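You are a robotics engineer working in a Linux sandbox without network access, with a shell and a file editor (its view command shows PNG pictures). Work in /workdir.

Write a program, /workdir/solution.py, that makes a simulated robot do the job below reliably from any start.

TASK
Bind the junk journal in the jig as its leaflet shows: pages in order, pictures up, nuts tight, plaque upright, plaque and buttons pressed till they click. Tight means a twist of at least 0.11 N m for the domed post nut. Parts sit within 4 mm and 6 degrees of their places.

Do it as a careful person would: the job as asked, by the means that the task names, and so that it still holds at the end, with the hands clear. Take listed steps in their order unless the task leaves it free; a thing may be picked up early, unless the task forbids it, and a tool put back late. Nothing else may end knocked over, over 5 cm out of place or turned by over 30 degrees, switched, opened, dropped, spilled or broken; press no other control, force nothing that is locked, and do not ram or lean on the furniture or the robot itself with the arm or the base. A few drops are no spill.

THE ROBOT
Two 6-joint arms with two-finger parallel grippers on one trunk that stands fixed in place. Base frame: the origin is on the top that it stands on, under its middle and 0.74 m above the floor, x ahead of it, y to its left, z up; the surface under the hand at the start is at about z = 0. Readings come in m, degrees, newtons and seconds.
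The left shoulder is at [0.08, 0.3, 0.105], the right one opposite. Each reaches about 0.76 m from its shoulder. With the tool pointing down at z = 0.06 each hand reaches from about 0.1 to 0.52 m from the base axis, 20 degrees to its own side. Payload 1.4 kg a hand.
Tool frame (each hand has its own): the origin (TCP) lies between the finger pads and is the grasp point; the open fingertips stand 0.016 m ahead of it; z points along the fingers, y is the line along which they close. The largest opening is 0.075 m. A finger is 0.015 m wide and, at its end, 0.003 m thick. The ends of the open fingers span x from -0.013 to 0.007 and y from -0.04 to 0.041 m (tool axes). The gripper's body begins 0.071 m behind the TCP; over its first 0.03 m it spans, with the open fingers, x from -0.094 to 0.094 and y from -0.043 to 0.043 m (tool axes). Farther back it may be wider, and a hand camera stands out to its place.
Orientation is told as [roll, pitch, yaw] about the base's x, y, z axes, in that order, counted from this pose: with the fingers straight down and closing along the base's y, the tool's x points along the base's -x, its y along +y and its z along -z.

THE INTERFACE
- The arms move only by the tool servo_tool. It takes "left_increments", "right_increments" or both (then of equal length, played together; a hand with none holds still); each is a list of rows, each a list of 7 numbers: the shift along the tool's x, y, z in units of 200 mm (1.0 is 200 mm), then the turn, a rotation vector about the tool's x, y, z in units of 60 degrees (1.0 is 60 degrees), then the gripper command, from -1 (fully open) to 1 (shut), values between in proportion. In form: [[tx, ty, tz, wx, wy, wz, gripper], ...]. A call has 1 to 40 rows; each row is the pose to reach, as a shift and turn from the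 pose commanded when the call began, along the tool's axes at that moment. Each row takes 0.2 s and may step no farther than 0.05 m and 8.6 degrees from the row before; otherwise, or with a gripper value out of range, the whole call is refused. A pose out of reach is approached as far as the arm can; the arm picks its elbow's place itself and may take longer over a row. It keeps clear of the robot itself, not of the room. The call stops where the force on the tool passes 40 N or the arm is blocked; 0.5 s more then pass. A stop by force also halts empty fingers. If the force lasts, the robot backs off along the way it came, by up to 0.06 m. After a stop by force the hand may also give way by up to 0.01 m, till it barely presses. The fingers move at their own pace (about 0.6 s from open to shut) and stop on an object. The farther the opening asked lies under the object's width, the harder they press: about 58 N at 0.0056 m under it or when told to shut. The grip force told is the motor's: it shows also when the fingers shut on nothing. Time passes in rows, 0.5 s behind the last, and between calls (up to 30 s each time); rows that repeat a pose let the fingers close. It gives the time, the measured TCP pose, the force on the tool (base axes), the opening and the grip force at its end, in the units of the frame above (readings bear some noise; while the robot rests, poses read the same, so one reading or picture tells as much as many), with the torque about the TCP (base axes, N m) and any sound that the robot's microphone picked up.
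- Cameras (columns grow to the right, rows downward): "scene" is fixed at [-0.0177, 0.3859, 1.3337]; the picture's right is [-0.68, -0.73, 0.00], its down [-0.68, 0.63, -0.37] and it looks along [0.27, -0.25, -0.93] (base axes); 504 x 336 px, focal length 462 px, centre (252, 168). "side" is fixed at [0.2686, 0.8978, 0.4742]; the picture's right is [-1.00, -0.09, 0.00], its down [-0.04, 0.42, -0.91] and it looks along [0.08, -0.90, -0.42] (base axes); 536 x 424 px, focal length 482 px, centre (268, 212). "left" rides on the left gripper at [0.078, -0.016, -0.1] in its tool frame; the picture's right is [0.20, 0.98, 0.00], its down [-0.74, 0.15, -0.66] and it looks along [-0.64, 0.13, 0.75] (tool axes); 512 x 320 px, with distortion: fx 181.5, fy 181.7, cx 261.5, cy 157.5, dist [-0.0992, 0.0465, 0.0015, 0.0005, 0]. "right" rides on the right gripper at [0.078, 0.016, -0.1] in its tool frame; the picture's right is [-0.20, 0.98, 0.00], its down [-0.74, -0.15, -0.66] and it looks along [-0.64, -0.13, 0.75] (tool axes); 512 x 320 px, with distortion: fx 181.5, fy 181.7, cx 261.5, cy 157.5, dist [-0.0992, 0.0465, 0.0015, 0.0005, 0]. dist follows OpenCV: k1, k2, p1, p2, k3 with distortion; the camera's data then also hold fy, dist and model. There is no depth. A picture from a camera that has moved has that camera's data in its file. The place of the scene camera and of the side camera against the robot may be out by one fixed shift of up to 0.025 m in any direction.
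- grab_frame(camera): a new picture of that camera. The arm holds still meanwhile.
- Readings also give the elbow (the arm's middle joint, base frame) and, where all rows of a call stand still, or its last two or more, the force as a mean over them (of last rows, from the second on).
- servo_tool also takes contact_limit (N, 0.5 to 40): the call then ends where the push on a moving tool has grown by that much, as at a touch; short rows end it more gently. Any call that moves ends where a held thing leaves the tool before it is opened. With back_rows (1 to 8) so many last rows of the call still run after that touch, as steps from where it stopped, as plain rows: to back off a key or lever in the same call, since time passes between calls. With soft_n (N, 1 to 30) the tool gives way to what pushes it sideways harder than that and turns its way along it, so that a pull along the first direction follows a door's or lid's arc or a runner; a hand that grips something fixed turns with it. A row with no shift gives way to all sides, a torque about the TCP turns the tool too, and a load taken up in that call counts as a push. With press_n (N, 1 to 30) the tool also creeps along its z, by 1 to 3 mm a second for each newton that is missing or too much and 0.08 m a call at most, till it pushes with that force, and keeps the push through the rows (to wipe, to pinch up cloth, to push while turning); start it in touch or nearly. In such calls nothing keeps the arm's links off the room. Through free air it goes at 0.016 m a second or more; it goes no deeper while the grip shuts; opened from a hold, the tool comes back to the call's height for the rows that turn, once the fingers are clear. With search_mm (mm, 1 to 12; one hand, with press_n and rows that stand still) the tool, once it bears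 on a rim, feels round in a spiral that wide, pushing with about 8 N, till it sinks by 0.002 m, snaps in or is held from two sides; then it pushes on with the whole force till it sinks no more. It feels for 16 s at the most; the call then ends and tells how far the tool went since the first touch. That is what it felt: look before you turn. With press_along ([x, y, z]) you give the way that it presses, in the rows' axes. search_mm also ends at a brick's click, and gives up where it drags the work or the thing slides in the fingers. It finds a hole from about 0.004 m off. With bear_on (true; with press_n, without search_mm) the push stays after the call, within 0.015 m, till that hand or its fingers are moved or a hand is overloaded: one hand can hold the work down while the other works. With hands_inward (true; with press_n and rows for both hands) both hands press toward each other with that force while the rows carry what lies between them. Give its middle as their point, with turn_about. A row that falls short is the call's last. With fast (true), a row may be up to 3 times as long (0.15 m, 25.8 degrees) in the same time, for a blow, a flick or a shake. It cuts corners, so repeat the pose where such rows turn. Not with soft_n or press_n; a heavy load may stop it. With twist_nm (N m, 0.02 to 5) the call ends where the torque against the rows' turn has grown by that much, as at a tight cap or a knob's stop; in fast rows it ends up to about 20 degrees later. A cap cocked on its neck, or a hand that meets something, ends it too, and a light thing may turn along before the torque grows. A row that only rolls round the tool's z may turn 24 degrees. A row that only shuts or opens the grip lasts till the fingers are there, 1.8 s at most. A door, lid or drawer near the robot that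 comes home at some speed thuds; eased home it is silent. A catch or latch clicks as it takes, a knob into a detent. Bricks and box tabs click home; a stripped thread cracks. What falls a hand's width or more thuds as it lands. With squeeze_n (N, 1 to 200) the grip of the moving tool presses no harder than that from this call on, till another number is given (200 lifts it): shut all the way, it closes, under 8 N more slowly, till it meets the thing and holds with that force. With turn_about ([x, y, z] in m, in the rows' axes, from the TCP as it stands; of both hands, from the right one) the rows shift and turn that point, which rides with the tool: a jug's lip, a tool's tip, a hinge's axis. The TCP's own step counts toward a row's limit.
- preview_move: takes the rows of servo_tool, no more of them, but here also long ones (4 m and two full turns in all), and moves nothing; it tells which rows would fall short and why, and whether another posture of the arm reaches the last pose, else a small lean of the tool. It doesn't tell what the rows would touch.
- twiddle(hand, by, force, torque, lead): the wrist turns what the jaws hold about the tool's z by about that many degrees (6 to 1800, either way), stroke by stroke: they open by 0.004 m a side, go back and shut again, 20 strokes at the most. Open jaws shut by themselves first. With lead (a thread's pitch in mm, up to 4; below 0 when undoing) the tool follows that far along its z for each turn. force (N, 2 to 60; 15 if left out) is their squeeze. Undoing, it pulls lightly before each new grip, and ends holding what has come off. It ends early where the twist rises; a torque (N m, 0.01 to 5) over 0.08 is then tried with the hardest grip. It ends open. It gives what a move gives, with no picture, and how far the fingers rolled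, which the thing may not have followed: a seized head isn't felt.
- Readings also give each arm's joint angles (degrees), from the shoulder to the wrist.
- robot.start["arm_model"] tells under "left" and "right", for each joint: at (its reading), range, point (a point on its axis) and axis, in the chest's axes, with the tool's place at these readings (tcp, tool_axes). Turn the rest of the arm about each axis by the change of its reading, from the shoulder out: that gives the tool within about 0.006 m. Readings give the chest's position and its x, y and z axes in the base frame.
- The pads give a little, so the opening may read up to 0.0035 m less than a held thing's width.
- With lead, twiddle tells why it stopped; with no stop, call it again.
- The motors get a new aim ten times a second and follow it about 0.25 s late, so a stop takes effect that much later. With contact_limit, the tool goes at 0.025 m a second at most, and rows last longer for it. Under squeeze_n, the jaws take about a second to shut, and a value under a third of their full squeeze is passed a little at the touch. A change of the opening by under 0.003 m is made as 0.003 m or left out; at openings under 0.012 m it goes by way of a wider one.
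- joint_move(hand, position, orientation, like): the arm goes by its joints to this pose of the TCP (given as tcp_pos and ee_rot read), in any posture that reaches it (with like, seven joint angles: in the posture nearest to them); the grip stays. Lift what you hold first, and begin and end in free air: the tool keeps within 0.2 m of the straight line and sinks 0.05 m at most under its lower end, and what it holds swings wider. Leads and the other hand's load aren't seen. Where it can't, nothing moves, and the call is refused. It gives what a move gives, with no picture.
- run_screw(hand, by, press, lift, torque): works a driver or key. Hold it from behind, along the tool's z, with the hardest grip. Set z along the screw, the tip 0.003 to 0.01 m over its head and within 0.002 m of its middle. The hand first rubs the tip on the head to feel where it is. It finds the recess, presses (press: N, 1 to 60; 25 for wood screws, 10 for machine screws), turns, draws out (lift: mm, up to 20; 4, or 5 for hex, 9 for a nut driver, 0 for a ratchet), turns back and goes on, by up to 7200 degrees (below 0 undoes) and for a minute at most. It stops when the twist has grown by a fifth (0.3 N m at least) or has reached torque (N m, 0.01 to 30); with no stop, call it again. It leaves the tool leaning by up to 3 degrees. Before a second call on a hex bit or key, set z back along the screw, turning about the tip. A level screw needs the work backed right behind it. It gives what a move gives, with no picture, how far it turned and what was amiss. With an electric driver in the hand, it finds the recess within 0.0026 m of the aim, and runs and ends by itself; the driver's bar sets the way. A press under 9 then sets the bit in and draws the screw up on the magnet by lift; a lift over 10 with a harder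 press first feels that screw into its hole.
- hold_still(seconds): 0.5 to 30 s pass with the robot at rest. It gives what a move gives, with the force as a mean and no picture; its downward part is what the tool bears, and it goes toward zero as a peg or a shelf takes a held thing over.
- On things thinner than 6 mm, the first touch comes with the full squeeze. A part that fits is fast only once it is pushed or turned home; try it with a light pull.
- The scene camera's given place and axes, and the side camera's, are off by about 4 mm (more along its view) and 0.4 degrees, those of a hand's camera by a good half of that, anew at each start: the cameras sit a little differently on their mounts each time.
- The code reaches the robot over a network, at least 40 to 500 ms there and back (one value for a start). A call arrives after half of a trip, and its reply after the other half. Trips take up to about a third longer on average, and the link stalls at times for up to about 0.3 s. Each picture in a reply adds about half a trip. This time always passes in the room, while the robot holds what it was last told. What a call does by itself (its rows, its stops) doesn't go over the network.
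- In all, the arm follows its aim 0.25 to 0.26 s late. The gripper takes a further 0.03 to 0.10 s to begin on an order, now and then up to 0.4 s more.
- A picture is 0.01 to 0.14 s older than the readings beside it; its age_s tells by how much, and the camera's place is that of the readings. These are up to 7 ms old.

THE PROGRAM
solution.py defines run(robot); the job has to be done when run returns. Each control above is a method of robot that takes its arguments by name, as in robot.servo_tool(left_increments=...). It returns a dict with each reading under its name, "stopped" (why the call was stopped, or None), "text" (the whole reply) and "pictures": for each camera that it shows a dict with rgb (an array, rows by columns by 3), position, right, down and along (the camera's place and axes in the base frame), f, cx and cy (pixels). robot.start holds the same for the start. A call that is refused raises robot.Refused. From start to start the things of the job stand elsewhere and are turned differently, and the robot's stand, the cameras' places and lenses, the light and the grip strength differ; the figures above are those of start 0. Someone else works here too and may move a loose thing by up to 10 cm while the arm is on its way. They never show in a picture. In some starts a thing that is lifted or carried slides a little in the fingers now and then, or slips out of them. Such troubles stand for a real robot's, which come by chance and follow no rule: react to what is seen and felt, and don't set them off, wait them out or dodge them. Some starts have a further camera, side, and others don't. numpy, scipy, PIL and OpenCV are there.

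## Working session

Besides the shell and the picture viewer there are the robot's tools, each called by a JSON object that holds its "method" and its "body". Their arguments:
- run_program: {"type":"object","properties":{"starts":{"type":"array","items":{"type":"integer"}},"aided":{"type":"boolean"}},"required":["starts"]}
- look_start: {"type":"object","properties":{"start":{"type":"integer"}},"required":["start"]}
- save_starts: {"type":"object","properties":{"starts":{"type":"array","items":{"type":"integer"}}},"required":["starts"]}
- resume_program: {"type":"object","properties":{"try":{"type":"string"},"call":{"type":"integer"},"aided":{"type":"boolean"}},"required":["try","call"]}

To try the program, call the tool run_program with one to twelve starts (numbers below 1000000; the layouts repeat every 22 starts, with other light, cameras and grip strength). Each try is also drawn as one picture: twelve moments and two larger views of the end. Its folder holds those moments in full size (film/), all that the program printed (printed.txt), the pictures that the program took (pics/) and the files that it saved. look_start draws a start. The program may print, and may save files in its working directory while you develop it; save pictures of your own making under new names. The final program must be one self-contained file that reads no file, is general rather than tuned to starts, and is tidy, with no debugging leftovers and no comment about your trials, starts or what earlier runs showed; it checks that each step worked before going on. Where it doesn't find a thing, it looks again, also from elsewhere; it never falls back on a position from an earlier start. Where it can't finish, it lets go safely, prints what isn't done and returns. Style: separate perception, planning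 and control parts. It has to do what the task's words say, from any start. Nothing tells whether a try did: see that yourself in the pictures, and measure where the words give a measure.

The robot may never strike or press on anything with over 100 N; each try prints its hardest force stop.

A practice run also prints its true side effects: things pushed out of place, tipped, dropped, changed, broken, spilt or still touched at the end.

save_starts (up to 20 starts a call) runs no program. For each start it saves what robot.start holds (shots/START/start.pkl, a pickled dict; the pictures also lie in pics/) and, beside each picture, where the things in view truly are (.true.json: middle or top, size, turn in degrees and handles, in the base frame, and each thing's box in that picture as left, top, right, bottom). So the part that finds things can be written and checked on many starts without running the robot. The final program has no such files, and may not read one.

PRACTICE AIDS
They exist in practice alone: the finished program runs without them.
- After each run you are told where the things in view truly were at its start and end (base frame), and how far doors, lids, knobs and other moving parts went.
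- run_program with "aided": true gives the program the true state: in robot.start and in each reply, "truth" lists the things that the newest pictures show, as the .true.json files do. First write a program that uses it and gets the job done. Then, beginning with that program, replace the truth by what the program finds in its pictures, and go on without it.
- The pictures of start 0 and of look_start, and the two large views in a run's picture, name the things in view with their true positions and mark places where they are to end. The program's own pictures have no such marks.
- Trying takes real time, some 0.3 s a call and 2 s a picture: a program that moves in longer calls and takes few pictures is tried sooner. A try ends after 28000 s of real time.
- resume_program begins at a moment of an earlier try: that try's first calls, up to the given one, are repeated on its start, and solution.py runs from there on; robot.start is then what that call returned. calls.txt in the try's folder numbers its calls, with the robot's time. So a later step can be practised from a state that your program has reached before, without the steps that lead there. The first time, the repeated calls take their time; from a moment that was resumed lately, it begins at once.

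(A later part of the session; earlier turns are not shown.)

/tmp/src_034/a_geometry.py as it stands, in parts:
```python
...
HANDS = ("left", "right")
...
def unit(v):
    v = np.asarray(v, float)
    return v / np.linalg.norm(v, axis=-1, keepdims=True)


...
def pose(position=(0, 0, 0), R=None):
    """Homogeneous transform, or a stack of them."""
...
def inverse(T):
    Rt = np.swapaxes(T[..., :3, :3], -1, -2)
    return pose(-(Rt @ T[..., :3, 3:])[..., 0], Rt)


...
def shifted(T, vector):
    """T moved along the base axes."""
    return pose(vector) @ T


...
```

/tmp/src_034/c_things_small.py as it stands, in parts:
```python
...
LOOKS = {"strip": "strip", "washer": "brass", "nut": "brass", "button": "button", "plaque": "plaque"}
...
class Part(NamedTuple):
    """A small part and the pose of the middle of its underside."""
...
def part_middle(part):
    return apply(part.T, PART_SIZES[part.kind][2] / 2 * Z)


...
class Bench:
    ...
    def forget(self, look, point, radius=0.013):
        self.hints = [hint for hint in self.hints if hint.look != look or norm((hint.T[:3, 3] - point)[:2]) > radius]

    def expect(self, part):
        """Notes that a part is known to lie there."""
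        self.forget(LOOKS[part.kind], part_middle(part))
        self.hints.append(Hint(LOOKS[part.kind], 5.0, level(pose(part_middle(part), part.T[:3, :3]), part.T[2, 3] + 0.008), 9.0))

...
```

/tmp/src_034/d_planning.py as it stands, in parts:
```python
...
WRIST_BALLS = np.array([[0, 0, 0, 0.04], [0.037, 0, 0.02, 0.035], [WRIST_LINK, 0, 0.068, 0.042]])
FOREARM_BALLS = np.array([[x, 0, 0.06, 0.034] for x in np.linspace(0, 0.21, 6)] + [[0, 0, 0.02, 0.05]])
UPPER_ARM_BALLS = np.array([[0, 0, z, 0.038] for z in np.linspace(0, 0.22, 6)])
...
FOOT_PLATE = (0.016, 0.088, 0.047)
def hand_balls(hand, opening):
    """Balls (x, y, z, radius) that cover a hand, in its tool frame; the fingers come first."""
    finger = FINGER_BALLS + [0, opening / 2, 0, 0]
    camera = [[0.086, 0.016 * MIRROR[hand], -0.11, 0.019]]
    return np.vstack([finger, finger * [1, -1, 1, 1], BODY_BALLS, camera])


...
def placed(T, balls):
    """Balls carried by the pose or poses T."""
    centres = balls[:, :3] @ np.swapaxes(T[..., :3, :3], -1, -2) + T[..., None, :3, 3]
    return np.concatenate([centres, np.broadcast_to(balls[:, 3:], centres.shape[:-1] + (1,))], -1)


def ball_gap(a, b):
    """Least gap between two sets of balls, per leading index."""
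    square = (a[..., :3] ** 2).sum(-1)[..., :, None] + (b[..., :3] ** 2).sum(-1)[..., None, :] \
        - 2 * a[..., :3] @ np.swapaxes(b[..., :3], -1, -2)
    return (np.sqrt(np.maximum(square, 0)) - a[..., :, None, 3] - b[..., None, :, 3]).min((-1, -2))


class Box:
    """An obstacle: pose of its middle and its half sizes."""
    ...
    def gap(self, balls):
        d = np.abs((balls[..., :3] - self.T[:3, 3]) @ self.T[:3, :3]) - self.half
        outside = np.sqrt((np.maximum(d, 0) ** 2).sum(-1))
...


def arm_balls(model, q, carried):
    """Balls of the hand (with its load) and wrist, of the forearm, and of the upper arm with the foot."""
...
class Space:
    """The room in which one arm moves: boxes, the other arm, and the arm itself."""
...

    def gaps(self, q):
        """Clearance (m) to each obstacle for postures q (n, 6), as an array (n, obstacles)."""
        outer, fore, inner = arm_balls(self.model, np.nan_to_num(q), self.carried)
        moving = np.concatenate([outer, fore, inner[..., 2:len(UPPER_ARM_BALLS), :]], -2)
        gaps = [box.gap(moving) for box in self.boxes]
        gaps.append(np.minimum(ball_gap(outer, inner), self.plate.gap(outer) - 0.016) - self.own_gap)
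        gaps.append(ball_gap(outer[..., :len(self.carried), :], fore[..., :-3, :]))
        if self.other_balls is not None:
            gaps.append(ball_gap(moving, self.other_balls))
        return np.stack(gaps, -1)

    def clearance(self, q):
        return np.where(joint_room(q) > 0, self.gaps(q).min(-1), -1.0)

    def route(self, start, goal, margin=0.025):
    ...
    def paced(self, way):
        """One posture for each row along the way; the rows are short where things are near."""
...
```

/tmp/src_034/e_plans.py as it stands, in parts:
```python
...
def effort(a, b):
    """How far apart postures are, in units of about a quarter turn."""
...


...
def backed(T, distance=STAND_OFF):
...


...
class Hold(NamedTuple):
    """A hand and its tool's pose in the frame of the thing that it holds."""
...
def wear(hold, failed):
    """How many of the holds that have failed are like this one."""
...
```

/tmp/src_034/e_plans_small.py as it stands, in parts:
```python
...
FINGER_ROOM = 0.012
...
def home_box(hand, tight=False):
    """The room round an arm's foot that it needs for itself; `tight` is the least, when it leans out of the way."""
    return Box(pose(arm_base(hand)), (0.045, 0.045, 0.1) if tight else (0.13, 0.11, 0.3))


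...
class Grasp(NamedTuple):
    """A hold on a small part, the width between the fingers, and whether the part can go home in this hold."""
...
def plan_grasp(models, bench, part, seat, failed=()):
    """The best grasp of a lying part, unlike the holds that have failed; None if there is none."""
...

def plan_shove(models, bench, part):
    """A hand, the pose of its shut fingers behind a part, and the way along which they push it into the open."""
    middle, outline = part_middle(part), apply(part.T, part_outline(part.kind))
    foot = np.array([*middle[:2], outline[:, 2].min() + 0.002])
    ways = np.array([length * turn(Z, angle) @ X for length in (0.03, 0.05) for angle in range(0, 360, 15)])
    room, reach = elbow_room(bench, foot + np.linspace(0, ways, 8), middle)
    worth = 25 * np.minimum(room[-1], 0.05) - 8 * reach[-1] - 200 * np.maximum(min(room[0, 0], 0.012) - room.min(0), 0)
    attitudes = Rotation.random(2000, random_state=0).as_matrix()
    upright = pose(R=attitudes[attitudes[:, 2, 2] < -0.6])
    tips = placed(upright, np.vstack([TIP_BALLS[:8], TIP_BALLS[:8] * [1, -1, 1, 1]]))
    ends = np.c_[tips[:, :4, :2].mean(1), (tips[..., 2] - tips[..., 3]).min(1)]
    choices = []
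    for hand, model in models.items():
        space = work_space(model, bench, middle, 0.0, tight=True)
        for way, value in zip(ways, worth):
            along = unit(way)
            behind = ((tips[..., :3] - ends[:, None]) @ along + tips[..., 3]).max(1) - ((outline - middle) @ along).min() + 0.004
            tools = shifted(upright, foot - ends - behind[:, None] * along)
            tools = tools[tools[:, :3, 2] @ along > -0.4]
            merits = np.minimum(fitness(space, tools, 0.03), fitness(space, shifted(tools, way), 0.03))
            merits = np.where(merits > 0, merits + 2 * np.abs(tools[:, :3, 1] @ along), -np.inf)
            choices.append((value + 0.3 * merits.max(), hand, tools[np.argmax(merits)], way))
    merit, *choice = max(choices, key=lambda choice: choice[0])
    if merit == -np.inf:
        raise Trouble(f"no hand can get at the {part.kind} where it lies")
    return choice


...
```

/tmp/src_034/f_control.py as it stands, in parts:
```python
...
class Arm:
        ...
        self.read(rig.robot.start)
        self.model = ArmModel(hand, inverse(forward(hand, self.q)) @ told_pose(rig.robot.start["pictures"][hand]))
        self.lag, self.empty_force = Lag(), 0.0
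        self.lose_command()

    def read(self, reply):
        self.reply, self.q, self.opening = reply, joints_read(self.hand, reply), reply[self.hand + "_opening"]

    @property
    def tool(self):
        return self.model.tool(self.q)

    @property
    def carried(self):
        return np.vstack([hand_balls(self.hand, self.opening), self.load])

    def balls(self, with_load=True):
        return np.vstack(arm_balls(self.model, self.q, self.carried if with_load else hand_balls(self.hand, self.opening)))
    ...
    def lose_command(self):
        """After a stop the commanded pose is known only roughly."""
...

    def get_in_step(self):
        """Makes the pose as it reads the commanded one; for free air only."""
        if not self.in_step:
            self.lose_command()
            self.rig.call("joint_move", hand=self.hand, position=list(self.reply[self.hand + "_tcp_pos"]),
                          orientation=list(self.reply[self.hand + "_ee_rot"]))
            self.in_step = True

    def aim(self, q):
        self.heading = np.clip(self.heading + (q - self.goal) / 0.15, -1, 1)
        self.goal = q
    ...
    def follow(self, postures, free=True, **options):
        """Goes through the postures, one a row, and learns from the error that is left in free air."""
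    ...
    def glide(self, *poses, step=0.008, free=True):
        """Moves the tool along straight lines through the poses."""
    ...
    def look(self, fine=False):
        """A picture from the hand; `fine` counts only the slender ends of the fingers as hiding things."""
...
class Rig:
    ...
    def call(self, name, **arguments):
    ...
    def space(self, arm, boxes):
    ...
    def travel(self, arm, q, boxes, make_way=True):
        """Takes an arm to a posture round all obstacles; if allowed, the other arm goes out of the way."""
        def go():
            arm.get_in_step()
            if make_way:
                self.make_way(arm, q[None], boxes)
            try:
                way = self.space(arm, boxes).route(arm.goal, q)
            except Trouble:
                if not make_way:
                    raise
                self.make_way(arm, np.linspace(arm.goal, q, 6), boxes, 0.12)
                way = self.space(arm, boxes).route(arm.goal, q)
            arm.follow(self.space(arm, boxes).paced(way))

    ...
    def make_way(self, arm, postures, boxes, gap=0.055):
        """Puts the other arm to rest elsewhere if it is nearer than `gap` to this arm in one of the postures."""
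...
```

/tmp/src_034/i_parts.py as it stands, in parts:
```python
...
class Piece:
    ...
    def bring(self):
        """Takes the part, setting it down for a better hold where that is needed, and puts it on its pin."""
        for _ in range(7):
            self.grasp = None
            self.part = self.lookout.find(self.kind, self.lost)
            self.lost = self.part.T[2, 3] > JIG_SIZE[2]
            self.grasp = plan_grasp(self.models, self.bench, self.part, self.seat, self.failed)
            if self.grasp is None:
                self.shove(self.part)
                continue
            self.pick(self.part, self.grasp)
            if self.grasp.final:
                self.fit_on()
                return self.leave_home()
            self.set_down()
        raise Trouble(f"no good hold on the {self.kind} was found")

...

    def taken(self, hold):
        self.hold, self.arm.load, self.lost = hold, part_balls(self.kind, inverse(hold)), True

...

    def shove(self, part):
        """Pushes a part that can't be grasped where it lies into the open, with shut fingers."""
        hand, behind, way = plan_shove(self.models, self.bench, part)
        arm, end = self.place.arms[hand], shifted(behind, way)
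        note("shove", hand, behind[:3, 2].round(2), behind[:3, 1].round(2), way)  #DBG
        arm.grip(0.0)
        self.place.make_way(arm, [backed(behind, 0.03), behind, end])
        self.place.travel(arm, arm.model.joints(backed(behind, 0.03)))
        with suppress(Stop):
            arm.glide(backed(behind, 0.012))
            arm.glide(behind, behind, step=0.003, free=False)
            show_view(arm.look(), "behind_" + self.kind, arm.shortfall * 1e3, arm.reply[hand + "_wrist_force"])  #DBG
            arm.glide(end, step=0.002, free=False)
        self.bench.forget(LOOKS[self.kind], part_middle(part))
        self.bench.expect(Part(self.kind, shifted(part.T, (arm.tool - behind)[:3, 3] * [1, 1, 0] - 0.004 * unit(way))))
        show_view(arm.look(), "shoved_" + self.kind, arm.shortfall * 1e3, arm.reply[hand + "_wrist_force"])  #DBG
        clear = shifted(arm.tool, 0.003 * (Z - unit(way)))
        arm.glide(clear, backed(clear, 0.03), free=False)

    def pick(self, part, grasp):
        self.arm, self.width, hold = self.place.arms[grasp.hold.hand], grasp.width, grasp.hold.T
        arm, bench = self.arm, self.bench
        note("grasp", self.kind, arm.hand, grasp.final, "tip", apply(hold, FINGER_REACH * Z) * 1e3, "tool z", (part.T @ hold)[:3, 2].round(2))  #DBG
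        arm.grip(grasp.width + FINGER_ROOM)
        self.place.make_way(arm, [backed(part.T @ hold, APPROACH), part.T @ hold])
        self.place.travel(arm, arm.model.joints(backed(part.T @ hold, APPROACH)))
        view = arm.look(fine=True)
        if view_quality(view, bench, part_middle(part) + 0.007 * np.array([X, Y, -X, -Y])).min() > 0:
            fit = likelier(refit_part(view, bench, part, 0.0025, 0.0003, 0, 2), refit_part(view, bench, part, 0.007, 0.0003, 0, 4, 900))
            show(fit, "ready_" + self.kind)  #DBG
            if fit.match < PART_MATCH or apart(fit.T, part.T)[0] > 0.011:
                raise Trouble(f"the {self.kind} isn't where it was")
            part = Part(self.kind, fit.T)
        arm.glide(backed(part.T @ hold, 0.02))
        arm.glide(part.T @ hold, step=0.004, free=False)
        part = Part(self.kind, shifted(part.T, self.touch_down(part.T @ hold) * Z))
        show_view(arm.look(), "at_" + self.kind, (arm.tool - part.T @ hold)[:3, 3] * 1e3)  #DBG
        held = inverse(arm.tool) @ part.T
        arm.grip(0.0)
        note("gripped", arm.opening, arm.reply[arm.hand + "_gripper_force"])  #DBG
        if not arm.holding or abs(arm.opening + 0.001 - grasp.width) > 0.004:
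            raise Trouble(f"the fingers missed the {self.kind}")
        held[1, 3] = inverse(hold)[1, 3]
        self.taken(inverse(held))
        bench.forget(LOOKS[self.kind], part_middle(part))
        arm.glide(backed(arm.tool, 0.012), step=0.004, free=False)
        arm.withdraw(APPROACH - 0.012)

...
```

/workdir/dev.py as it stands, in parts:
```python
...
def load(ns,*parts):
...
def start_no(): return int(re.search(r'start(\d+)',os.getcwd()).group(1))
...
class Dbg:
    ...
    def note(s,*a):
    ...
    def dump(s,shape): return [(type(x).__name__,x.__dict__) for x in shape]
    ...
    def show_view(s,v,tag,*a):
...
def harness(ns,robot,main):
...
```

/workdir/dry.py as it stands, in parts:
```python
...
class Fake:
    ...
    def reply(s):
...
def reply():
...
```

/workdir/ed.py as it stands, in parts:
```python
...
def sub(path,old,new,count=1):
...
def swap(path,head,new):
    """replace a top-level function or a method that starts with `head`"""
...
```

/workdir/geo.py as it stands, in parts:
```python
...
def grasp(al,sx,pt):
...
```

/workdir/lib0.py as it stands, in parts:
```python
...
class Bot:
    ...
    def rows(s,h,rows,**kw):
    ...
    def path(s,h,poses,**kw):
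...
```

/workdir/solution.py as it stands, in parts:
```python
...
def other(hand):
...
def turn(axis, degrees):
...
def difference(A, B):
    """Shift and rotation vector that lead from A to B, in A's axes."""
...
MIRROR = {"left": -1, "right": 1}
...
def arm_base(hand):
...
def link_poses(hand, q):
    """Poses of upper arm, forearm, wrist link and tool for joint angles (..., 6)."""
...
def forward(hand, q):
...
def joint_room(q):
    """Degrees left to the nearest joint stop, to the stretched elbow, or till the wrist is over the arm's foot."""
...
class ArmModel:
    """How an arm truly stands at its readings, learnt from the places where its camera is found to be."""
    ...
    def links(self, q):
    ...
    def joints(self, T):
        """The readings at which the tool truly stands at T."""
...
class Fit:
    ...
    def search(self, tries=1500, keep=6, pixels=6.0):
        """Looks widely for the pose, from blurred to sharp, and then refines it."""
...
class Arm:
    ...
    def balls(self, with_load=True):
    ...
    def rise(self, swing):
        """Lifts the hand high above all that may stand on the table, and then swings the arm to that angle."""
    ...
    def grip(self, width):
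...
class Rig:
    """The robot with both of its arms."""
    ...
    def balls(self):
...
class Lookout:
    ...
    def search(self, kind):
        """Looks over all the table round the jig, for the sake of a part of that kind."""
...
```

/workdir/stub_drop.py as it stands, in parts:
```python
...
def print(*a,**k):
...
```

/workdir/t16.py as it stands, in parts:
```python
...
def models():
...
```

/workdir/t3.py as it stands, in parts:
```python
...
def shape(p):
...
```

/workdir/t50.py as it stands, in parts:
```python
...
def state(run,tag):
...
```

View /workdir/v/a.png

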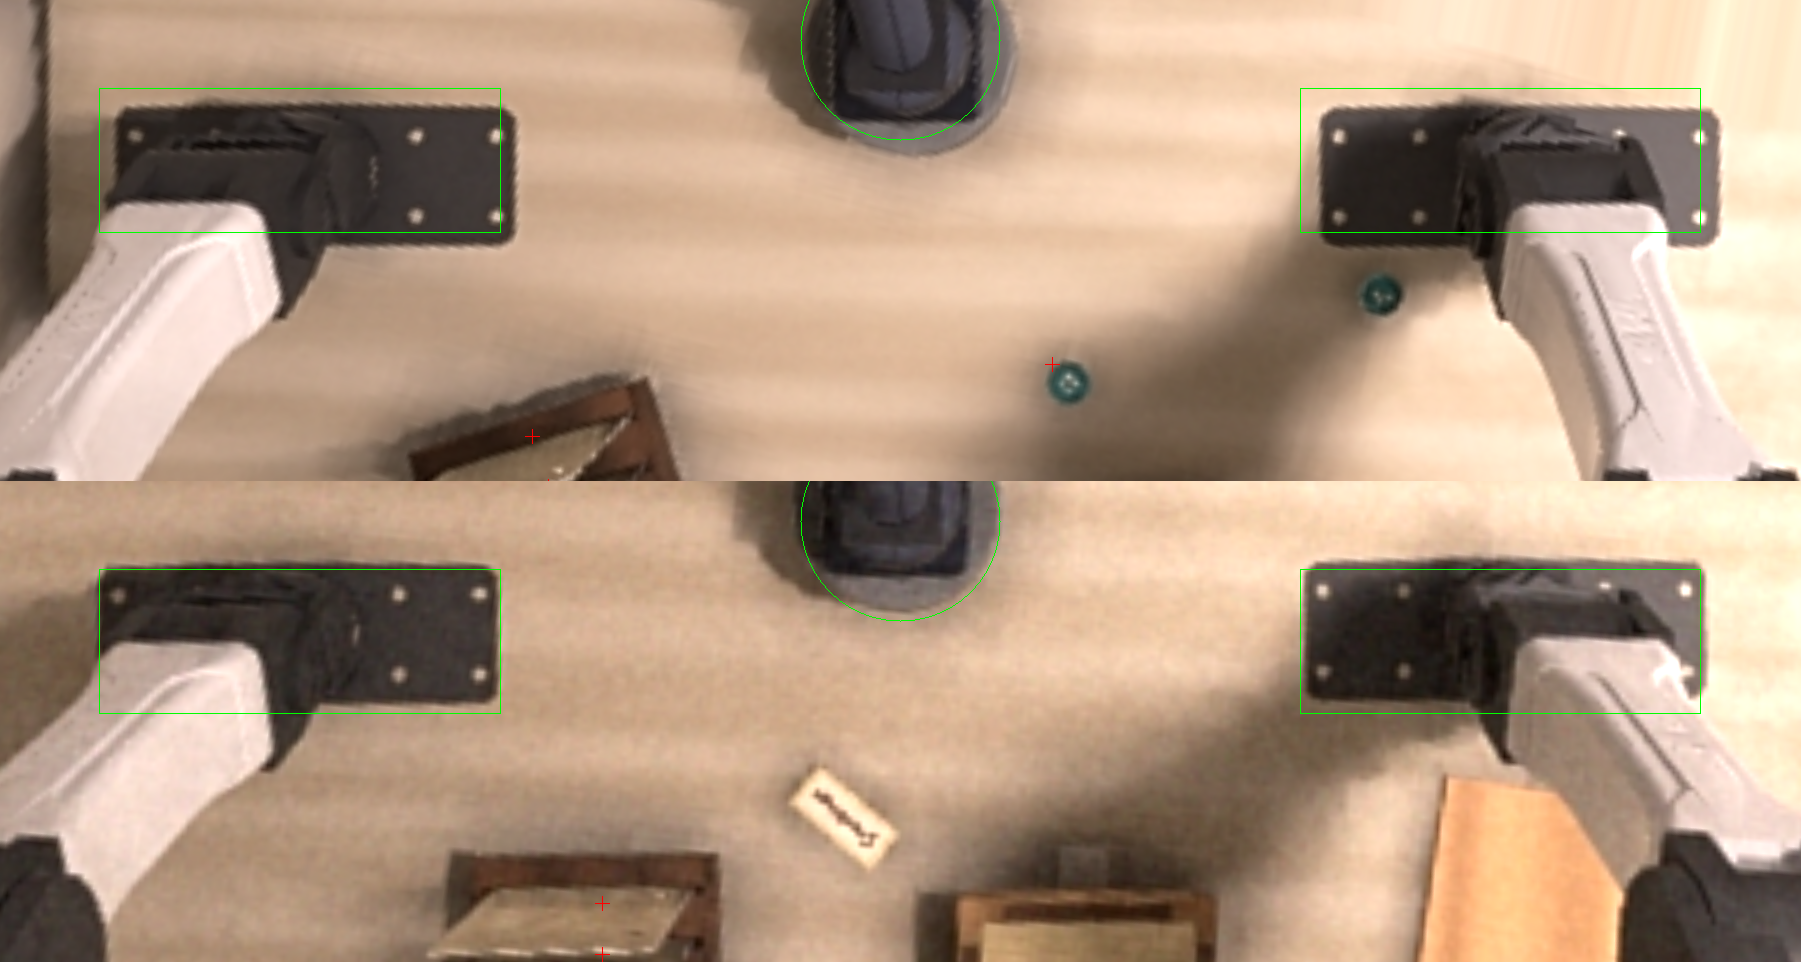

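```bash
cd /workdir; cat > t66.py <<'E'
from t59 import *
CAL={'left':state('029_start58','p0')[0].rig.models['left'],'right':state('029_start59','p0')[0].rig.models['right']}
for h in HANDS: print(h,CAL[h].zero.round(1))
for name,MM in(('told',M),('cal',CAL)):
  for hand in HANDS:
    G=collections.defaultdict(list)
    for h,Q,k,why,s,a in rows:
        if h!=hand or k is None or k<14 or 'body' not in why: continue
        sp=Space(MM[h],hand_balls(h,.03),[],own_gap=0);o,f,i=arm_balls(MM[h],Q[k],sp.carried)
        gp=sp.plate.gap(o)-.016;gu=ball_gap(o,i);n=26
        gt=min(Box(pose(),(0.05,0.05,0.065)).gap(o),Box(pose((-0.1,0,0.5)),(0.133,0.035,0.5)).gap(np.vstack([o,f])))
        if gt<min(gp,gu)+.01: continue
        which='plate-finger' if gp<gu and sp.plate.gap(o[:n])<sp.plate.gap(o[n:]) else 'plate-body' if gp<gu else 'arm'
        G[which].append(min(gp,gu)+s)
    for k in sorted(G): print(name,hand,k,len(G[k]),(np.percentile(G[k],[0,10,50,90,100])*1e3).round(1),'sd',round(np.std(G[k])*1e3,1))
E
python t66.py
```

```text
left [-0.2  0.2  0.2 -2.7 -0.1  1. ]
right [ 0.2  0.5 -0.3 -2.7  1.9  0.2]
told left arm 240 [-9.8  1.6 10.  15.1 19.3] sd 5.4
told left plate-body 42 [-12.4  -1.5   3.6   9.   12.5] sd 4.7
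told left plate-finger 151 [-11.7   0.7   7.9  12.2  16.5] sd 5.1
told right arm 279 [-4.1  3.9  8.7 14.  19.7] sd 4.1
told right plate-body 33 [-3.7 -0.8  6.   9.8 12.2] sd 4.2
told right plate-finger 84 [-2.8  3.   7.5 12.4 16.6] sd 4.0
cal left arm 237 [-8.5  3.  13.8 21.3 24.6] sd 6.7
cal left plate-body 48 [-12.7   0.9   7.5  13.8  17.5] sd 5.4
cal left plate-finger 147 [-10.1   3.5  10.5  17.   21.7] sd 6.0
cal right arm 265 [-2.8  8.  14.9 22.7 28.7] sd 5.5
cal right plate-body 43 [-7.9  1.9 11.5 17.4 20.3] sd 6.7
cal right plate-finger 87 [ 0.3  7.4 16.3 21.8 26.1] sd 5.7
```

```bash
cd /workdir; python t59.py 2>&1 | tail -14; python t61.py | head -7; cat ed.py; grep -n "arm_balls\|\.plate\|TRUNK_ROOM\|home_box\|own_gap" src/*.py | cut -c1-150
```

```text
[("the arm would meet the robot's body", 970), ('every row is in reach', 391), ('joint 6 at its end (1 is at the shoulder)', 31), ('joint 4 at its end (1 is at the shoulder)', 4), ('the arm would meet the other arm', 3), ("the arm can't take that pose from this posture", 1)]
left hand would fall short: row 34, 35, 36, 37, 38, 39 (row 34: the arm would meet the robot's body; short by 0.004 m and 0.0 degrees; no clear posture reaches the last pose from here)
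('free', 'base') 25 [-24. -21.  -6.   9.  19.]
('free', 'pole') 186 [-24. -23. -20.  12.  20.]
('free', 'upper') 155 [-9. -0. 10. 16. 20.]
('free', 'wupper') 25 [17. 17. 17. 19. 19.]
('stop', 'base') 68 [-19. -11.  -4.   5.  87.]
('stop', 'foot') 79 [-4.  3. 16. 70. 78.]
('stop', 'pole') 55 [-19. -17.  -8.   3.  48.]
('stop', 'upper') 765 [-10.   5.  12.  41.  70.]
('stop', 'wupper') 3 [31. 33. 42. 57. 61.]
[   3.   16.   88.   47.   19.   25.   44.    7.    2.   -7.  -35.   10.   10.   60. -119.  -13.  118.   17.]
0 stop 308 [-1.2  1.6  3.8  5.9  9.7] free [-17.4  -7.6  -4.7  -0.4]
1 stop 5 [-1.5 -1.2  1.   2.   2.4] free [-2.7 -1.4  1.3  2.5]
2 stop 524 [-1.3  1.1  3.5  5.1  9.5] free [-11.8  -4.3  -1.8   1.2]
import re
def sub(path,old,new,count=1):
    path='/workdir/src/'+path
    s=open(path).read();assert s.count(old)==count,(path,old[:60],s.count(old))
    open(path,'w').write(s.replace(old,new))
def swap(path,head,new):
    """replace a top-level function or a method that starts with `head`"""
    path='/workdir/src/'+path
    s=open(path).read();assert s.count(head)==1,(head,s.count(head));i=s.index(head);ind=len(head)-len(head.lstrip())
    m=re.compile(r'\n\n(?=\n\S)' if ind==0 else r'\n(?=\n    [a-z@])|\n(?=\n\n\S)|\n\Z').search(s,i)
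    end=m.start() if m else len(s.rstrip('\n'))
    open(path,'w').write(s[:i]+new.strip('\n')+s[end:])
src/d_planning.py:64:def arm_balls(model, q, carried):
src/d_planning.py:76:    def __init__(self, model, carried, boxes, other_balls=None, own_gap=0.016):
src/d_planning.py:77:        self.model, self.carried, self.boxes, self.other_balls, self.own_gap = model, carried, boxes, other_balls, own_gap
src/d_planning.py:78:        self.plate = Box(model.foot @ pose(arm_base(model.hand) * [1, 1, 0] + 0.003 * X), FOOT_PLATE)
src/d_planning.py:82:        outer, fore, inner = arm_balls(self.model, np.nan_to_num(q), self.carried)
src/d_planning.py:85:        gaps.append(np.minimum(ball_gap(outer, inner), self.plate.gap(outer) - 0.016) - self.own_gap)
src/e_plans.py:316:        giving = np.vstack(arm_balls(models[giver], q[giver][k, 1], hands[giver]))
src/e_plans_small.py:17:TRUNK_ROOM = Box(pose((-0.1, 0, 0.58)), (0.157, 0.045, 0.5))
src/e_plans_small.py:46:def home_box(hand, tight=False):
src/e_plans_small.py:56:            q, merit = viewpoints(Space(model, hand_balls(hand, 0), [*obstacles(bench), home_box(other(hand))]), sight, seed)
src/e_plans_small.py:117:    boxes = [*obstacles(bench, jig_top=LINING, floor=0.0, leaflet=leaflet), home_box(other(model.hand), tight),
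src/e_plans_small.py:118:             *small_obstacles(bench, near, spare=0.0 if tight else 0.002), *[TRUNK_ROOM] * (not tight)]
src/e_plans_small.py:119:    return Space(model, fine_hand_balls(model.hand, width, width + FINGER_ROOM), boxes, own_gap=0.009 if tight else 0.016)
src/e_plans_small.py:178:        merits[merits > 0] *= np.where(Space(model, space.carried, [], own_gap=0.009).clearance(pressed) > 0, 1, 0.3)
src/f_control.py:67:        return np.vstack(arm_balls(self.model, self.q, self.carried if with_load else hand_balls(self.hand, self.opening)))
src/f_control.py:243:        swept = np.concatenate(arm_balls(arm.model, postures, arm.carried), -2).reshape(-1, 4)
src/h_sheets.py:209:                          + [np.vstack(arm_balls(layer.model, q, hand_balls(layer.hand, 0.02))) for q in postures])Traceback (most recent call last):
  File "/workdir/t61.py", line 23, in <module>
    print(c,'stop',(m&(L<0)).sum(),(np.percentile(g[m&(L<0)],[50,75,90,97,100])*1e3).round(1),'free',(np.percentile(g[m&(L>0)],[0,3,10,25])*1e3).round(1))
                                    ~~~~~~~~~~~~~^^^^^^^^^^^^^^^^^^^^^^^^^^^^^^
    return _quantile_unchecked(
        a, q, axis, out, overwrite_input, method, keepdims, weights)
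    return _ureduce(a,
                    func=_quantile_ureduce_func,
    ...<5 lines>...
                    overwrite_input=overwrite_input,
                    method=method)
    r = func(a, **kwargs)
    result = _quantile(arr,
                       quantiles=q,
    ...<2 lines>...
                       out=out,
                       weights=wgt)
    slices_having_nans = np.isnan(arr[-1, ...])
                                  ~~~^^^^^^^^^
IndexError: index -1 is out of bounds for axis 0 with size 0
```

```bash
cd /workdir; cp solution.py /tmp/solution_034.py; python - <<'E'
from ed import *
swap('d_planning.py','def arm_balls','''
def arm_balls(model, q, carried, as_read=False):
    """Balls of the hand (with its load) and wrist, of the forearm, and of the upper arm with the foot."""
    upper, fore, wrist, tool = link_poses(model.hand, q) if as_read else model.links(q)
    foot = np.array([[*arm_base(model.hand)[:2], z, 0.04] for z in (0.02, 0.06)])
    inner = placed(upper, UPPER_ARM_BALLS)
    inner = np.concatenate([inner, np.broadcast_to(foot, inner.shape[:-2] + foot.shape)], -2)
    return np.concatenate([placed(tool, carried), placed(wrist, WRIST_BALLS)], -2), placed(fore, FOREARM_BALLS), inner
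''')
sub('d_planning.py','''        self.plate = Box(model.foot @ pose(arm_base(model.hand) * [1, 1, 0] + 0.003 * X), FOOT_PLATE)
''','''        self.plates = [Box(pose(arm_base(hand) * [1, 1, 0] + 0.003 * X), FOOT_PLATE) for hand in HANDS]
''')
swap('d_planning.py','    def gaps','''
    def gaps(self, q):
        """Clearance (m) to each obstacle for postures q (n, 6); the robot judges that to itself by its readings."""
        q = np.nan_to_num(q)
        outer, fore, inner = arm_balls(self.model, q, self.carried, as_read=True)
        own = np.min([ball_gap(outer, inner), *(plate.gap(outer) - 0.016 for plate in self.plates)], 0)
        gaps = [own - self.own_gap, ball_gap(outer[..., :len(self.carried), :], fore[..., :-3, :])]
        outer, fore, inner = arm_balls(self.model, q, self.carried)
        moving = np.concatenate([outer, fore, inner[..., 2:len(UPPER_ARM_BALLS), :]], -2)
        gaps += [box.gap(moving) for box in self.boxes]
        if self.other_balls is not None:
            gaps.append(ball_gap(moving, self.other_balls))
        return np.stack(gaps, -1)
''')
E
python t63.py | grep -A3 -E "^(left|right)"|cut -c1-170
cat > stub_prev2.py <<'E'
import os;os.environ['OPENBLAS_NUM_THREADS']='1'
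import sys;sys.path.insert(0,'/workdir')
import dev,pickle,re
DEV={}
dev.load(globals());cv2.setNumThreads(1)
def main(robot):
    N=dev.start_no();rng=np.random.default_rng(N);rig=Rig(robot);hand=HANDS[N%2];arm=rig.arms[hand];m=arm.model;o=rig.arms[other(hand)]
    o.rise(-60);arm.rise(40)
    arm.grip(0.02);q0=arm.q.copy();T0=forward(hand,q0);carried=hand_balls(hand,.02)
    trunk=[Box(pose(),(0.05,0.05,0.065)),Box(pose((-0.1,0,0.5)),(0.133,0.035,0.5))]
    sp=Space(m,carried,trunk,o.balls(),own_gap=0);out=[];base=arm_base(o.hand)
    while len(out)<500:
        R=Rotation.random(random_state=rng.integers(1<<30)).as_matrix()
        if R[2,2]>-.4: continue
        c=base*[1,1,0];a=rng.uniform(-30,100)*MIRROR[o.hand]
        u=turn(Z,a)@X;z=rng.uniform(.015,.05) if rng.random()<.6 else rng.uniform(.05,.3)
        Ts=pose(c+np.arange(.36,.0,-.005)[:,None]*u+z*Z,R);q=m.joints(Ts);ok=joint_room(q)>3
        g=np.where(ok,sp.gaps(q)[:,[0,-1]].min(1),np.nan)
        far=np.flatnonzero(g>.08)
        if not len(far): continue
        i=far[-1];j=i
        while j+1<len(g) and j-i<25 and ok[j+1] and g[j]>-.02: j+=1
        if j==i or g[j]>.02 or np.abs(np.diff(q[i:j+1],axis=0)).max()>12: continue
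        lead=np.linspace(q0,q[i],15)[1:-1]
        if sp.gaps(lead)[:,[0,-1]].min()<.06 or sp.gaps(np.vstack([lead,q[i:j+1]]))[:,2:4].min()<.01: continue
        Q=np.vstack([lead,q[i:j+1]]);rows=[]
        for x in Q:
            d=difference(T0,forward(hand,x));rows.append([*(d[:3]/.2).tolist(),*(np.degrees(d[3:])/60).tolist(),1-2*.02/.075])
        try: t=robot.r.preview_move(**{hand+'_increments':rows})['text']
        except robot.Refused as e: t='REFUSED '+str(e)
        out.append((hand,Q,t,o.q,o.opening))
    pickle.dump(out,open('prev.pkl','wb'))
def run(robot): dev.harness(globals(),robot,main)
E
cp stub_prev2.py solution.py
```

```text
left 2208 1240 16
z [ 0.  0. -1.] x [-0.97  0.26  0.  ] tip [ 2.9 -0.8  4.3] q [ 48. -31. 150.  57.  91.  31.] room 19.0 gap 4.3 2 fit 0.65
z [ 0.  0. -1.] x [-0.97  0.26  0.  ] tip [0.  0.  4.3] q [ 49. -31. 150.  57.  91.  32.] room 19.0 gap 4.1 0 fit 0.51
z [-0.12  0.   -0.99] x [-0.99  0.    0.12] tip [ 0.1 -0.   4.3] q [ 38. -26. 149.  58.  86.  36.] room 21.0 gap 3.5 2 fit 0.69
--
right 2208 445 16
z [-0.45  0.12 -0.88] x [-0.85  0.23  0.47] tip [ 0.4 -0.1  4.2] q [72. 70. 25. 81. 63. 87.] room 5.0 gap -8.6 0 fit -7.21
z [-0.45  0.12 -0.88] x [-0.85  0.23  0.47] tip [-0.2  0.   3.1] q [72. 70. 26. 81. 63. 87.] room 6.0 gap -9.2 0 fit -7.21
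z [-0.45  0.12 -0.88] x [-0.85  0.23  0.47] tip [-0.5  0.1  2.4] q [72. 70. 27. 81. 63. 87.] room 7.0 gap -9.6 0 fit -7.21
--
left [[-0.98 -0.06 -0.21  0.13]
 [-0.04  1.   -0.07  0.24]
 [ 0.21 -0.06 -0.98  0.02]
 [ 0.    0.    0.    1.  ]] [-0.0129 -0.0483  0.    ] [ 22. -23. 150.  59.  83.  23.]
```

{"method": "run_program", "body": {"starts": [58,59]}}

```text
start 58: the program ran to its end; ended at 131 s after 505 calls; force stops 0; side effects: none; picture: runs/035_start58/film.png
truly, at the start (base frame, m): blue card page middle [0.367, -0.414, 0.098], turned -73.0 degrees; ledger page middle [0.221, -0.459, 0.074], turned -73.0 degrees; red card page middle [0.44, -0.392, 0.11], turned -73.0 degrees; green card page middle [0.319, -0.429, 0.09], turned -73.0 degrees; ledger page middle [0.245, -0.452, 0.078], turned -73.0 degrees; pink card page middle [0.416, -0.399, 0.106], turned -73.0 degrees; ledger page middle [0.27, -0.444, 0.082], turned -73.0 degrees; yellow card page middle [0.343, -0.422, 0.094], turned -73.0 degrees; purple card page middle [0.392, -0.407, 0.102], turned -73.0 degrees; ledger page middle [0.294, -0.437, 0.086], turned -73.0 degrees; front cover middle [0.464, -0.385, 0.117], turned -73.0 degrees; spine strip middle [0.258, 0.094, 0.018], turned -56.0 degrees; domed post nut middle [0.129, -0.21, 0.009], turned 37.0 degrees; snap button middle [0.456, -0.126, 0.004], turned 120.0 degrees; domed post nut middle [0.478, -0.202, 0.009], turned 24.0 degrees; snap button middle [0.272, -0.269, 0.004], turned 98.0 degrees
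truly, at the end (base frame, m): blue card page middle [0.367, -0.414, 0.098], turned -73.0 degrees; ledger page middle [0.221, -0.459, 0.074], turned -73.0 degrees; red card page middle [0.44, -0.392, 0.11], turned -73.0 degrees; green card page middle [0.319, -0.429, 0.09], turned -73.0 degrees; ledger page middle [0.245, -0.452, 0.078], turned -73.0 degrees; pink card page middle [0.416, -0.399, 0.106], turned -73.0 degrees; ledger page middle [0.27, -0.444, 0.082], turned -73.0 degrees; yellow card page middle [0.343, -0.422, 0.094], turned -73.0 degrees; purple card page middle [0.392, -0.407, 0.102], turned -73.0 degrees; ledger page middle [0.294, -0.437, 0.086], turned -73.0 degrees; front cover middle [0.464, -0.385, 0.117], turned -73.0 degrees; spine strip middle [0.258, 0.094, 0.018], turned -56.0 degrees; domed post nut middle [0.129, -0.21, 0.009], turned 37.0 degrees; snap button middle [0.456, -0.126, 0.004], turned 120.0 degrees; domed post nut middle [0.478, -0.202, 0.009], turned 24.0 degrees; snap button middle [0.272, -0.269, 0.004], turned 98.0 degrees
calls 5 t 11.2 cpu 64

start 59: the program ran to its end; ended at 122 s after 505 calls; force stops 0; side effects: none; picture: runs/035_start59/film.png
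truly, at the start (base frame, m): blue card page middle [0.37, -0.511, 0.098], turned -88.0 degrees; ledger page middle [0.217, -0.515, 0.074], turned -88.0 degrees; red card page middle [0.447, -0.508, 0.11], turned -88.0 degrees; green card page middle [0.319, -0.512, 0.09], turned -88.0 degrees; ledger page middle [0.243, -0.515, 0.078], turned -88.0 degrees; pink card page middle [0.421, -0.509, 0.106], turned -88.0 degrees; ledger page middle [0.268, -0.514, 0.082], turned -88.0 degrees; yellow card page middle [0.345, -0.512, 0.094], turned -88.0 degrees; purple card page middle [0.396, -0.51, 0.102], turned -88.0 degrees; ledger page middle [0.294, -0.513, 0.086], turned -88.0 degrees; front cover middle [0.471, -0.508, 0.117], turned -88.0 degrees; spine strip middle [0.417, -0.059, 0.018], turned -100.0 degrees; brass washer middle [0.442, -0.145, 0.018], turned 80.0 degrees; brass washer middle [0.398, -0.137, 0.018], turned 80.0 degrees; domed post nut middle [0.187, -0.06, 0.009], turned 100.0 degrees; snap button middle [0.108, -0.024, 0.004], turned -147.0 degrees
truly, at the end (base frame, m): blue card page middle [0.37, -0.511, 0.098], turned -88.0 degrees; ledger page middle [0.217, -0.515, 0.074], turned -88.0 degrees; red card page middle [0.447, -0.508, 0.11], turned -88.0 degrees; green card page middle [0.319, -0.512, 0.09], turned -88.0 degrees; ledger page middle [0.243, -0.515, 0.078], turned -88.0 degrees; pink card page middle [0.421, -0.509, 0.106], turned -88.0 degrees; ledger page middle [0.268, -0.514, 0.082], turned -88.0 degrees; yellow card page middle [0.345, -0.512, 0.094], turned -88.0 degrees; purple card page middle [0.396, -0.51, 0.102], turned -88.0 degrees; ledger page middle [0.294, -0.513, 0.086], turned -88.0 degrees;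 front cover middle [0.471, -0.508, 0.117], turned -88.0 degrees; spine strip middle [0.417, -0.059, 0.018], turned -100.0 degrees; brass washer middle [0.442, -0.145, 0.018], turned 80.0 degrees; brass washer middle [0.398, -0.137, 0.018], turned 80.0 degrees; domed post nut middle [0.187, -0.06, 0.009], turned 100.0 degrees; snap button middle [0.108, -0.024, 0.004], turned -147.0 degrees
calls 5 t 14.8 cpu 62
```

```bash
cd /workdir; cp /tmp/solution_034.py solution.py; cat > t67.py <<'E'
from t50 import *
import re,collections
D=pickle.load(open('runs/035_start58/prev.pkl','rb'))+pickle.load(open('runs/035_start59/prev.pkl','rb'))
M={h:ArmModel(h,pose()) for h in HANDS}
G=collections.defaultdict(list);C=collections.Counter()
for hand,Q,t,oq,oo in D:
    m=re.search(r'row (\d+): ([^;]*); short by ([.\d]+) m and ([.\d]+)',t);why=m[2] if m else t[:30];C[why]+=1
    if m and 'meet' not in why: continue
    k=int(m[1])-1 if m else -1;s=float(m[3]) if m else 0
    o,f,i=arm_balls(M[hand],Q[k],hand_balls(hand,.02));ob=arm_balls(M[other(hand)],oq,hand_balls(other(hand),oo))
    pl=Box(pose(arm_base(other(hand))*[1,1,0]+.003*X),FOOT_PLATE)
    F=dict(plate=pl.gap(o)-.016,foot=ball_gap(o,ob[2][-2:]),upper=ball_gap(np.vstack([o,f]),ob[2][:-2]),rest=ball_gap(np.vstack([o,f]),np.vstack(ob[:2])))
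    w=min(F,key=F.get);G[why[-12:] if m else 'free',w,'early' if 0<=k<13 else ''].append(F[w]+s)
print(C)
for k in sorted(G): print(k,len(G[k]),(np.percentile(G[k],[0,10,50,90,100])*1e3).round())
E
python t67.py
```

```text
Counter({"the arm would meet the robot's body": 501, 'the arm would meet the other arm': 353, 'every row is in reach': 146})
('free', 'foot', '') 8 [-0. -0. 11. 17. 20.]
('free', 'plate', '') 61 [-16.  -2.  10.  17.  20.]
('free', 'rest', '') 6 [-5. -3. 13. 19. 19.]
('free', 'upper', '') 71 [-13.  -4.   8.  18.  20.]
('he other arm', 'foot', '') 28 [-4. 10. 17. 22. 23.]
('he other arm', 'plate', '') 18 [ 2.  6. 12. 18. 18.]
('he other arm', 'rest', '') 23 [-0.  3. 14. 31. 50.]
('he other arm', 'upper', '') 284 [-7. -4.  6. 20. 28.]
("robot's body", 'foot', '') 33 [-9. -4.  5.  9. 12.]
("robot's body", 'plate', '') 455 [-18.  -0.   7.  13.  18.]
("robot's body", 'upper', '') 13 [-3. -0.  7. 10. 12.]
```

```bash
cd /workdir; python - <<'E'
from ed import *
sub('e_plans_small.py','(0.045, 0.045, 0.1) if tight','(0.062, 0.062, 0.1) if tight')
swap('f_control.py','    def get_in_step','''
    def get_in_step(self):
        """Makes the pose as it reads the commanded one, if the robot allows it there; for free air only."""
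        if not self.in_step:
            self.lose_command()
            with suppress(Trouble):
                self.rig.call("joint_move", hand=self.hand, position=list(self.reply[self.hand + "_tcp_pos"]),
                              orientation=list(self.reply[self.hand + "_ee_rot"]))
                self.in_step = True
''')
sub('f_control.py','''    @property
    def shortfall(self):''','''    def tour(self, postures):
        """Follows postures through free air; when it is stopped, it goes a little way back along them."""
        way = np.vstack([self.goal, postures])
        try:
            self.follow(postures)
        except Stop:
            with suppress(Stop):
                self.follow(way[:np.argmin(effort(way, self.q))][:-4:-1], free=False)
            raise

    @property
    def shortfall(self):''')
sub('f_control.py','arm.follow(self.space(arm, boxes).paced(way))','arm.tour(self.space(arm, boxes).paced(way))')

# shove with a memory of what failed
sub('e_plans_small.py','''def plan_shove(models, bench, part):
    """A hand, the pose of its shut fingers behind a part, and the way along which they push it into the open."""''',
'''def plan_shove(models, bench, part, failed=()):
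    """How shut fingers stand behind a part, unlike the holds that have failed, and their way to push it into the open."""''')
sub('e_plans_small.py','''            choices.append((value + 0.3 * merits.max(), hand, tools[np.argmax(merits)], way))
''','''            hold = Hold(hand, inverse(part.T) @ tools[np.argmax(merits)])
            choices.append((value + 0.3 * merits.max() - 0.7 * wear(hold, failed), hold, way))
''')
swap('i_parts.py','    def shove','''
    def shove(self, part):
        """Pushes a part that can't be grasped where it lies into the open, with shut fingers."""
        hold, way = plan_shove(self.models, self.bench, part, self.failed)
        self.take_on(Grasp(hold, 0.0, False), 0.0)
        arm, behind = self.arm, part.T @ hold.T
        note("shove", arm.hand, behind[:3, 2].round(2), behind[:3, 1].round(2), way)  #DBG
        self.place.make_way(arm, [backed(behind, 0.03), behind, shifted(behind, way)])
        self.place.travel(arm, arm.model.joints(backed(behind, 0.03)))
        arm.glide(backed(behind, 0.012))
        arm.glide(behind, behind, step=0.003, free=False)
        show_view(arm.look(), "behind_" + self.kind, arm.shortfall * 1e3, arm.reply[arm.hand + "_wrist_force"])  #DBG
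        with suppress(Stop):
            arm.glide(shifted(behind, way), step=0.002, free=False)
        self.bench.forget(LOOKS[self.kind], part_middle(part))
        self.bench.expect(Part(self.kind, shifted(part.T, (arm.tool - behind)[:3, 3] * [1, 1, 0] - 0.004 * unit(way))))
        show_view(arm.look(), "shoved_" + self.kind, arm.shortfall * 1e3, arm.reply[arm.hand + "_wrist_force"])  #DBG
        clear = shifted(arm.tool, 0.003 * (Z - unit(way)))
        arm.glide(clear, backed(clear, 0.03), free=False)
''')
sub('i_parts.py','''    def taken(self, hold):
        self.hold, self.arm.load, self.lost''','''    def take_on(self, grasp, room):
        """Gives the part to the hand of that grasp, and opens its fingers by `room` more than the grasp is wide."""
        self.grasp, self.arm, self.width = grasp, self.place.arms[grasp.hold.hand], grasp.width
        self.arm.grip(grasp.width + room)

    def taken(self, hold):
        self.hold, self.arm.load, self.lost''')
sub('i_parts.py','''        self.arm, self.width, hold = self.place.arms[grasp.hold.hand], grasp.width, grasp.hold.T
        arm, bench = self.arm, self.bench
''','''        self.take_on(grasp, FINGER_ROOM)
        arm, bench, hold = self.arm, self.bench, grasp.hold.T
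''')
sub('i_parts.py','''        arm.grip(grasp.width + FINGER_ROOM)
        self.place.make_way(arm, [backed(part.T @ hold''','''        self.place.make_way(arm, [backed(part.T @ hold''')
sub('i_parts.py','''            self.grasp = plan_grasp(self.models, self.bench, self.part, self.seat, self.failed)
            if self.grasp is None:
                self.shove(self.part)
                continue
            self.pick(self.part, self.grasp)
            if self.grasp.final:''','''            grasp = plan_grasp(self.models, self.bench, self.part, self.seat, self.failed)
            if grasp is None:
                self.shove(self.part)
                continue
            self.pick(self.part, grasp)
            if grasp.final:''')
E
grep -n "def plan_grasp" -A12 src/e_plans_small.py | head -3; grep -n "class Bench" -A95 src/c_things_small.py
```

```text
209:def plan_grasp(models, bench, part, seat, failed=()):
210-    """The best grasp of a lying part, unlike the holds that have failed; None if there is none."""
211-    choices = []
79:class Bench:
80-    """What is known of the things on the table."""
81-
82-    def __init__(self, jig):
83-        self.jig, self.rack, self.tray = jig, None, None
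84-        self.leans = dict.fromkeys(range(len(SLOTS)), LEAN)
85-        self.laid, self.mounted, self.hints = [], [], []
86-
87-    def sheet_in(self, slot):
88-        return self.rack @ slot_pose(slot, self.leans[slot])
89-
90-    def solids(self):
91-        """Poses and shapes of the jig, the rack and the parts on the journal."""
92-        rack = [] if self.rack is None else [(self.rack, rack_shape(self.leans))]
93-        return [(self.jig, jig_shape(self.laid)), *rack, *((part.T, part_shape(part.kind)) for part in self.mounted)]
94-
95-    def ground(self, points):
96-        """Height of what lies flat under the points: the table, the tray, the jig's clamps, or the journal in the jig."""
97-        def over(T, size):
98-            return (np.abs(apply(inverse(T), points)[..., :2]) < np.array(size[:2]) / 2).all(-1)
99-
100-        low = [TRAY_SIZE[2] * over(self.tray, TRAY_SIZE), CLAMP_SIZE[2] * over(self.jig, CLAMP_SIZE)]
101-        high = [LINING * over(self.jig, JIG_SIZE), stack_top(self.laid) * over(self.jig, COVER_SIZE)]
102-        high += [(T[2, 3] + PART_SIZES[kind][2]) * over(T, PART_SIZES[kind]) for kind, T in self.mounted if kind == "strip"]
103-        return np.maximum(np.max(low, 0), np.max(high, 0) * (points[..., 2] > JIG_SIZE[2] - 0.005))
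104-
105-    def forget(self, look, point, radius=0.013):
106-        self.hints = [hint for hint in self.hints if hint.look != look or norm((hint.T[:3, 3] - point)[:2]) > radius]
107-
108-    def expect(self, part):
109-        """Notes that a part is known to lie there."""
110-        self.forget(LOOKS[part.kind], part_middle(part))
111-        self.hints.append(Hint(LOOKS[part.kind], 5.0, level(pose(part_middle(part), part.T[:3, :3]), part.T[2, 3] + 0.008), 9.0))
112-
113-    def take_in(self, view):
114-        """Takes over the hints of a view, wherever it shows the table about as well as the earlier views did."""
115-        round_about = 0.011 * np.array([X, Y, -X, -Y]) + 0.003 * Z
116-        self.hints = [hint for hint in self.hints if view_quality(view, self, hint.T[:3, 3] + round_about).min() < 0.7 * hint.quality]
117-        self.hints += [new for new in spot_parts(view, self)
118-                       if all(old.look != new.look or norm((old.T - new.T)[:2, 3]) > 0.013 for old in self.hints)]
119-
120-    def tray_parts(self):
121-        return [Part(kind, self.tray @ pose(seat)) for kind, seat in TRAY_SEATS]
122-
123-    def likely_hints(self):
124-        """The strongest hints, as many of each look as there are parts still to be mounted."""
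125-        left = Counter(PART_COUNTS) - Counter(LOOKS[part.kind] for part in self.mounted)
126-        ranked = sorted((hint for hint in self.hints if hint.strength > 1.3), key=lambda hint: -hint.strength)
127-        return [hint for look, count in left.items() for hint in [hint for hint in ranked if hint.look == look][:count]]
128-
129-
130-def find_bench(view):
131-    """The bench as a picture of the whole scene shows it, or None if the jig or the rack isn't seen well."""
132-    jig = find_on_table(view, jig_shape(), ((0.15, 0.45), (-0.36, 0.24)), [0], 3)
133-    note("scene jig", jig.T[:3, 3], jig.match)  #DBG
134-    if jig is None or jig.match < GOOD_MATCH - 0.03:
135-        return None
136-    x, y = jig.T[:2, 3]
137-    bench = Bench(flat_pose((x, y, 0), 0))
138-    rack = find_on_table(view, rack_shape(bench.leans), ((x - 0.1, x + 0.19), (y - 0.3, y - 0.16)), range(-30, 31, 6), 6)
139-    show(rack, "scene_rack", rack.T[:3, 3] * 1e3, yaw_of(rack.T))  #DBG
140-    if rack is None or rack.match < GOOD_MATCH - 0.03:
141-        return None
142-    bench.rack = level(rack.T)
143-    return bench
144-
145-
146-def blobs(measure, valid, points, step, threshold):
147-    """Places where a measure stands out from its surroundings over the size of a small part, and by how many thresholds."""
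148-    weight = valid.astype(np.float32)
149-    centre, surround = (cv2.GaussianBlur(measure * weight, (0, 0), s / step) / (cv2.GaussianBlur(weight, (0, 0), s / step) + 0.02)
150-                        for s in (0.004, 0.016))
151-    rise = (centre - surround) * valid / threshold
152-    peaks = (rise == ndimage.maximum_filter(rise, int(0.02 / step))) & (rise > 1)
153-    return [(strength, pose(point)) for strength, point in zip(rise[peaks], points[peaks])]
154-
155-
156-def lettering(light, valid, points, step):
157-    """Poses at which the brightness of a plan looks roughly like the plaque's word."""
158-    size = int(0.052 / step) | 1
159-    light = cv2.GaussianBlur(light, (0, 0), 0.0008 / step) - cv2.GaussianBlur(light, (0, 0), 0.012 / step)
160-    best, yaws = np.zeros_like(light), np.zeros_like(light)
161-    for yaw in range(0, 360, 8):
162-        M = cv2.getRotationMatrix2D(np.array(GREETINGS.shape[::-1]) / 2 - 0.5, yaw, 0.001 / step)
163-        M[:, 2] += size // 2 + 0.5 - np.array(GREETINGS.shape[::-1]) / 2
164-        inside = np.float32(cv2.warpAffine(np.ones_like(GREETINGS), M, (size, size)) > 0.99)
165-        word = -cv2.warpAffine(GREETINGS, M, (size, size))
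166-        word = (word - word[inside > 0].mean()) * inside
167-        mean, square = (cv2.filter2D(image, -1, inside / inside.sum()) for image in (light, light ** 2))
168-        score = cv2.filter2D(light, -1, word / norm(word)) / np.sqrt((np.abs(square - mean ** 2) + 0.001) * inside.sum())
169-        yaws[score > best] = yaw
170-        best = np.maximum(best, score)
171-    best *= ndimage.minimum_filter(valid, int(0.016 / step))
172-    peaks = (best == ndimage.maximum_filter(best, int(0.04 / step))) & (best > 0.6)
173-    return [flat_pose(point, yaw) for point, yaw in zip(points[peaks], yaws[peaks])]
174-
```

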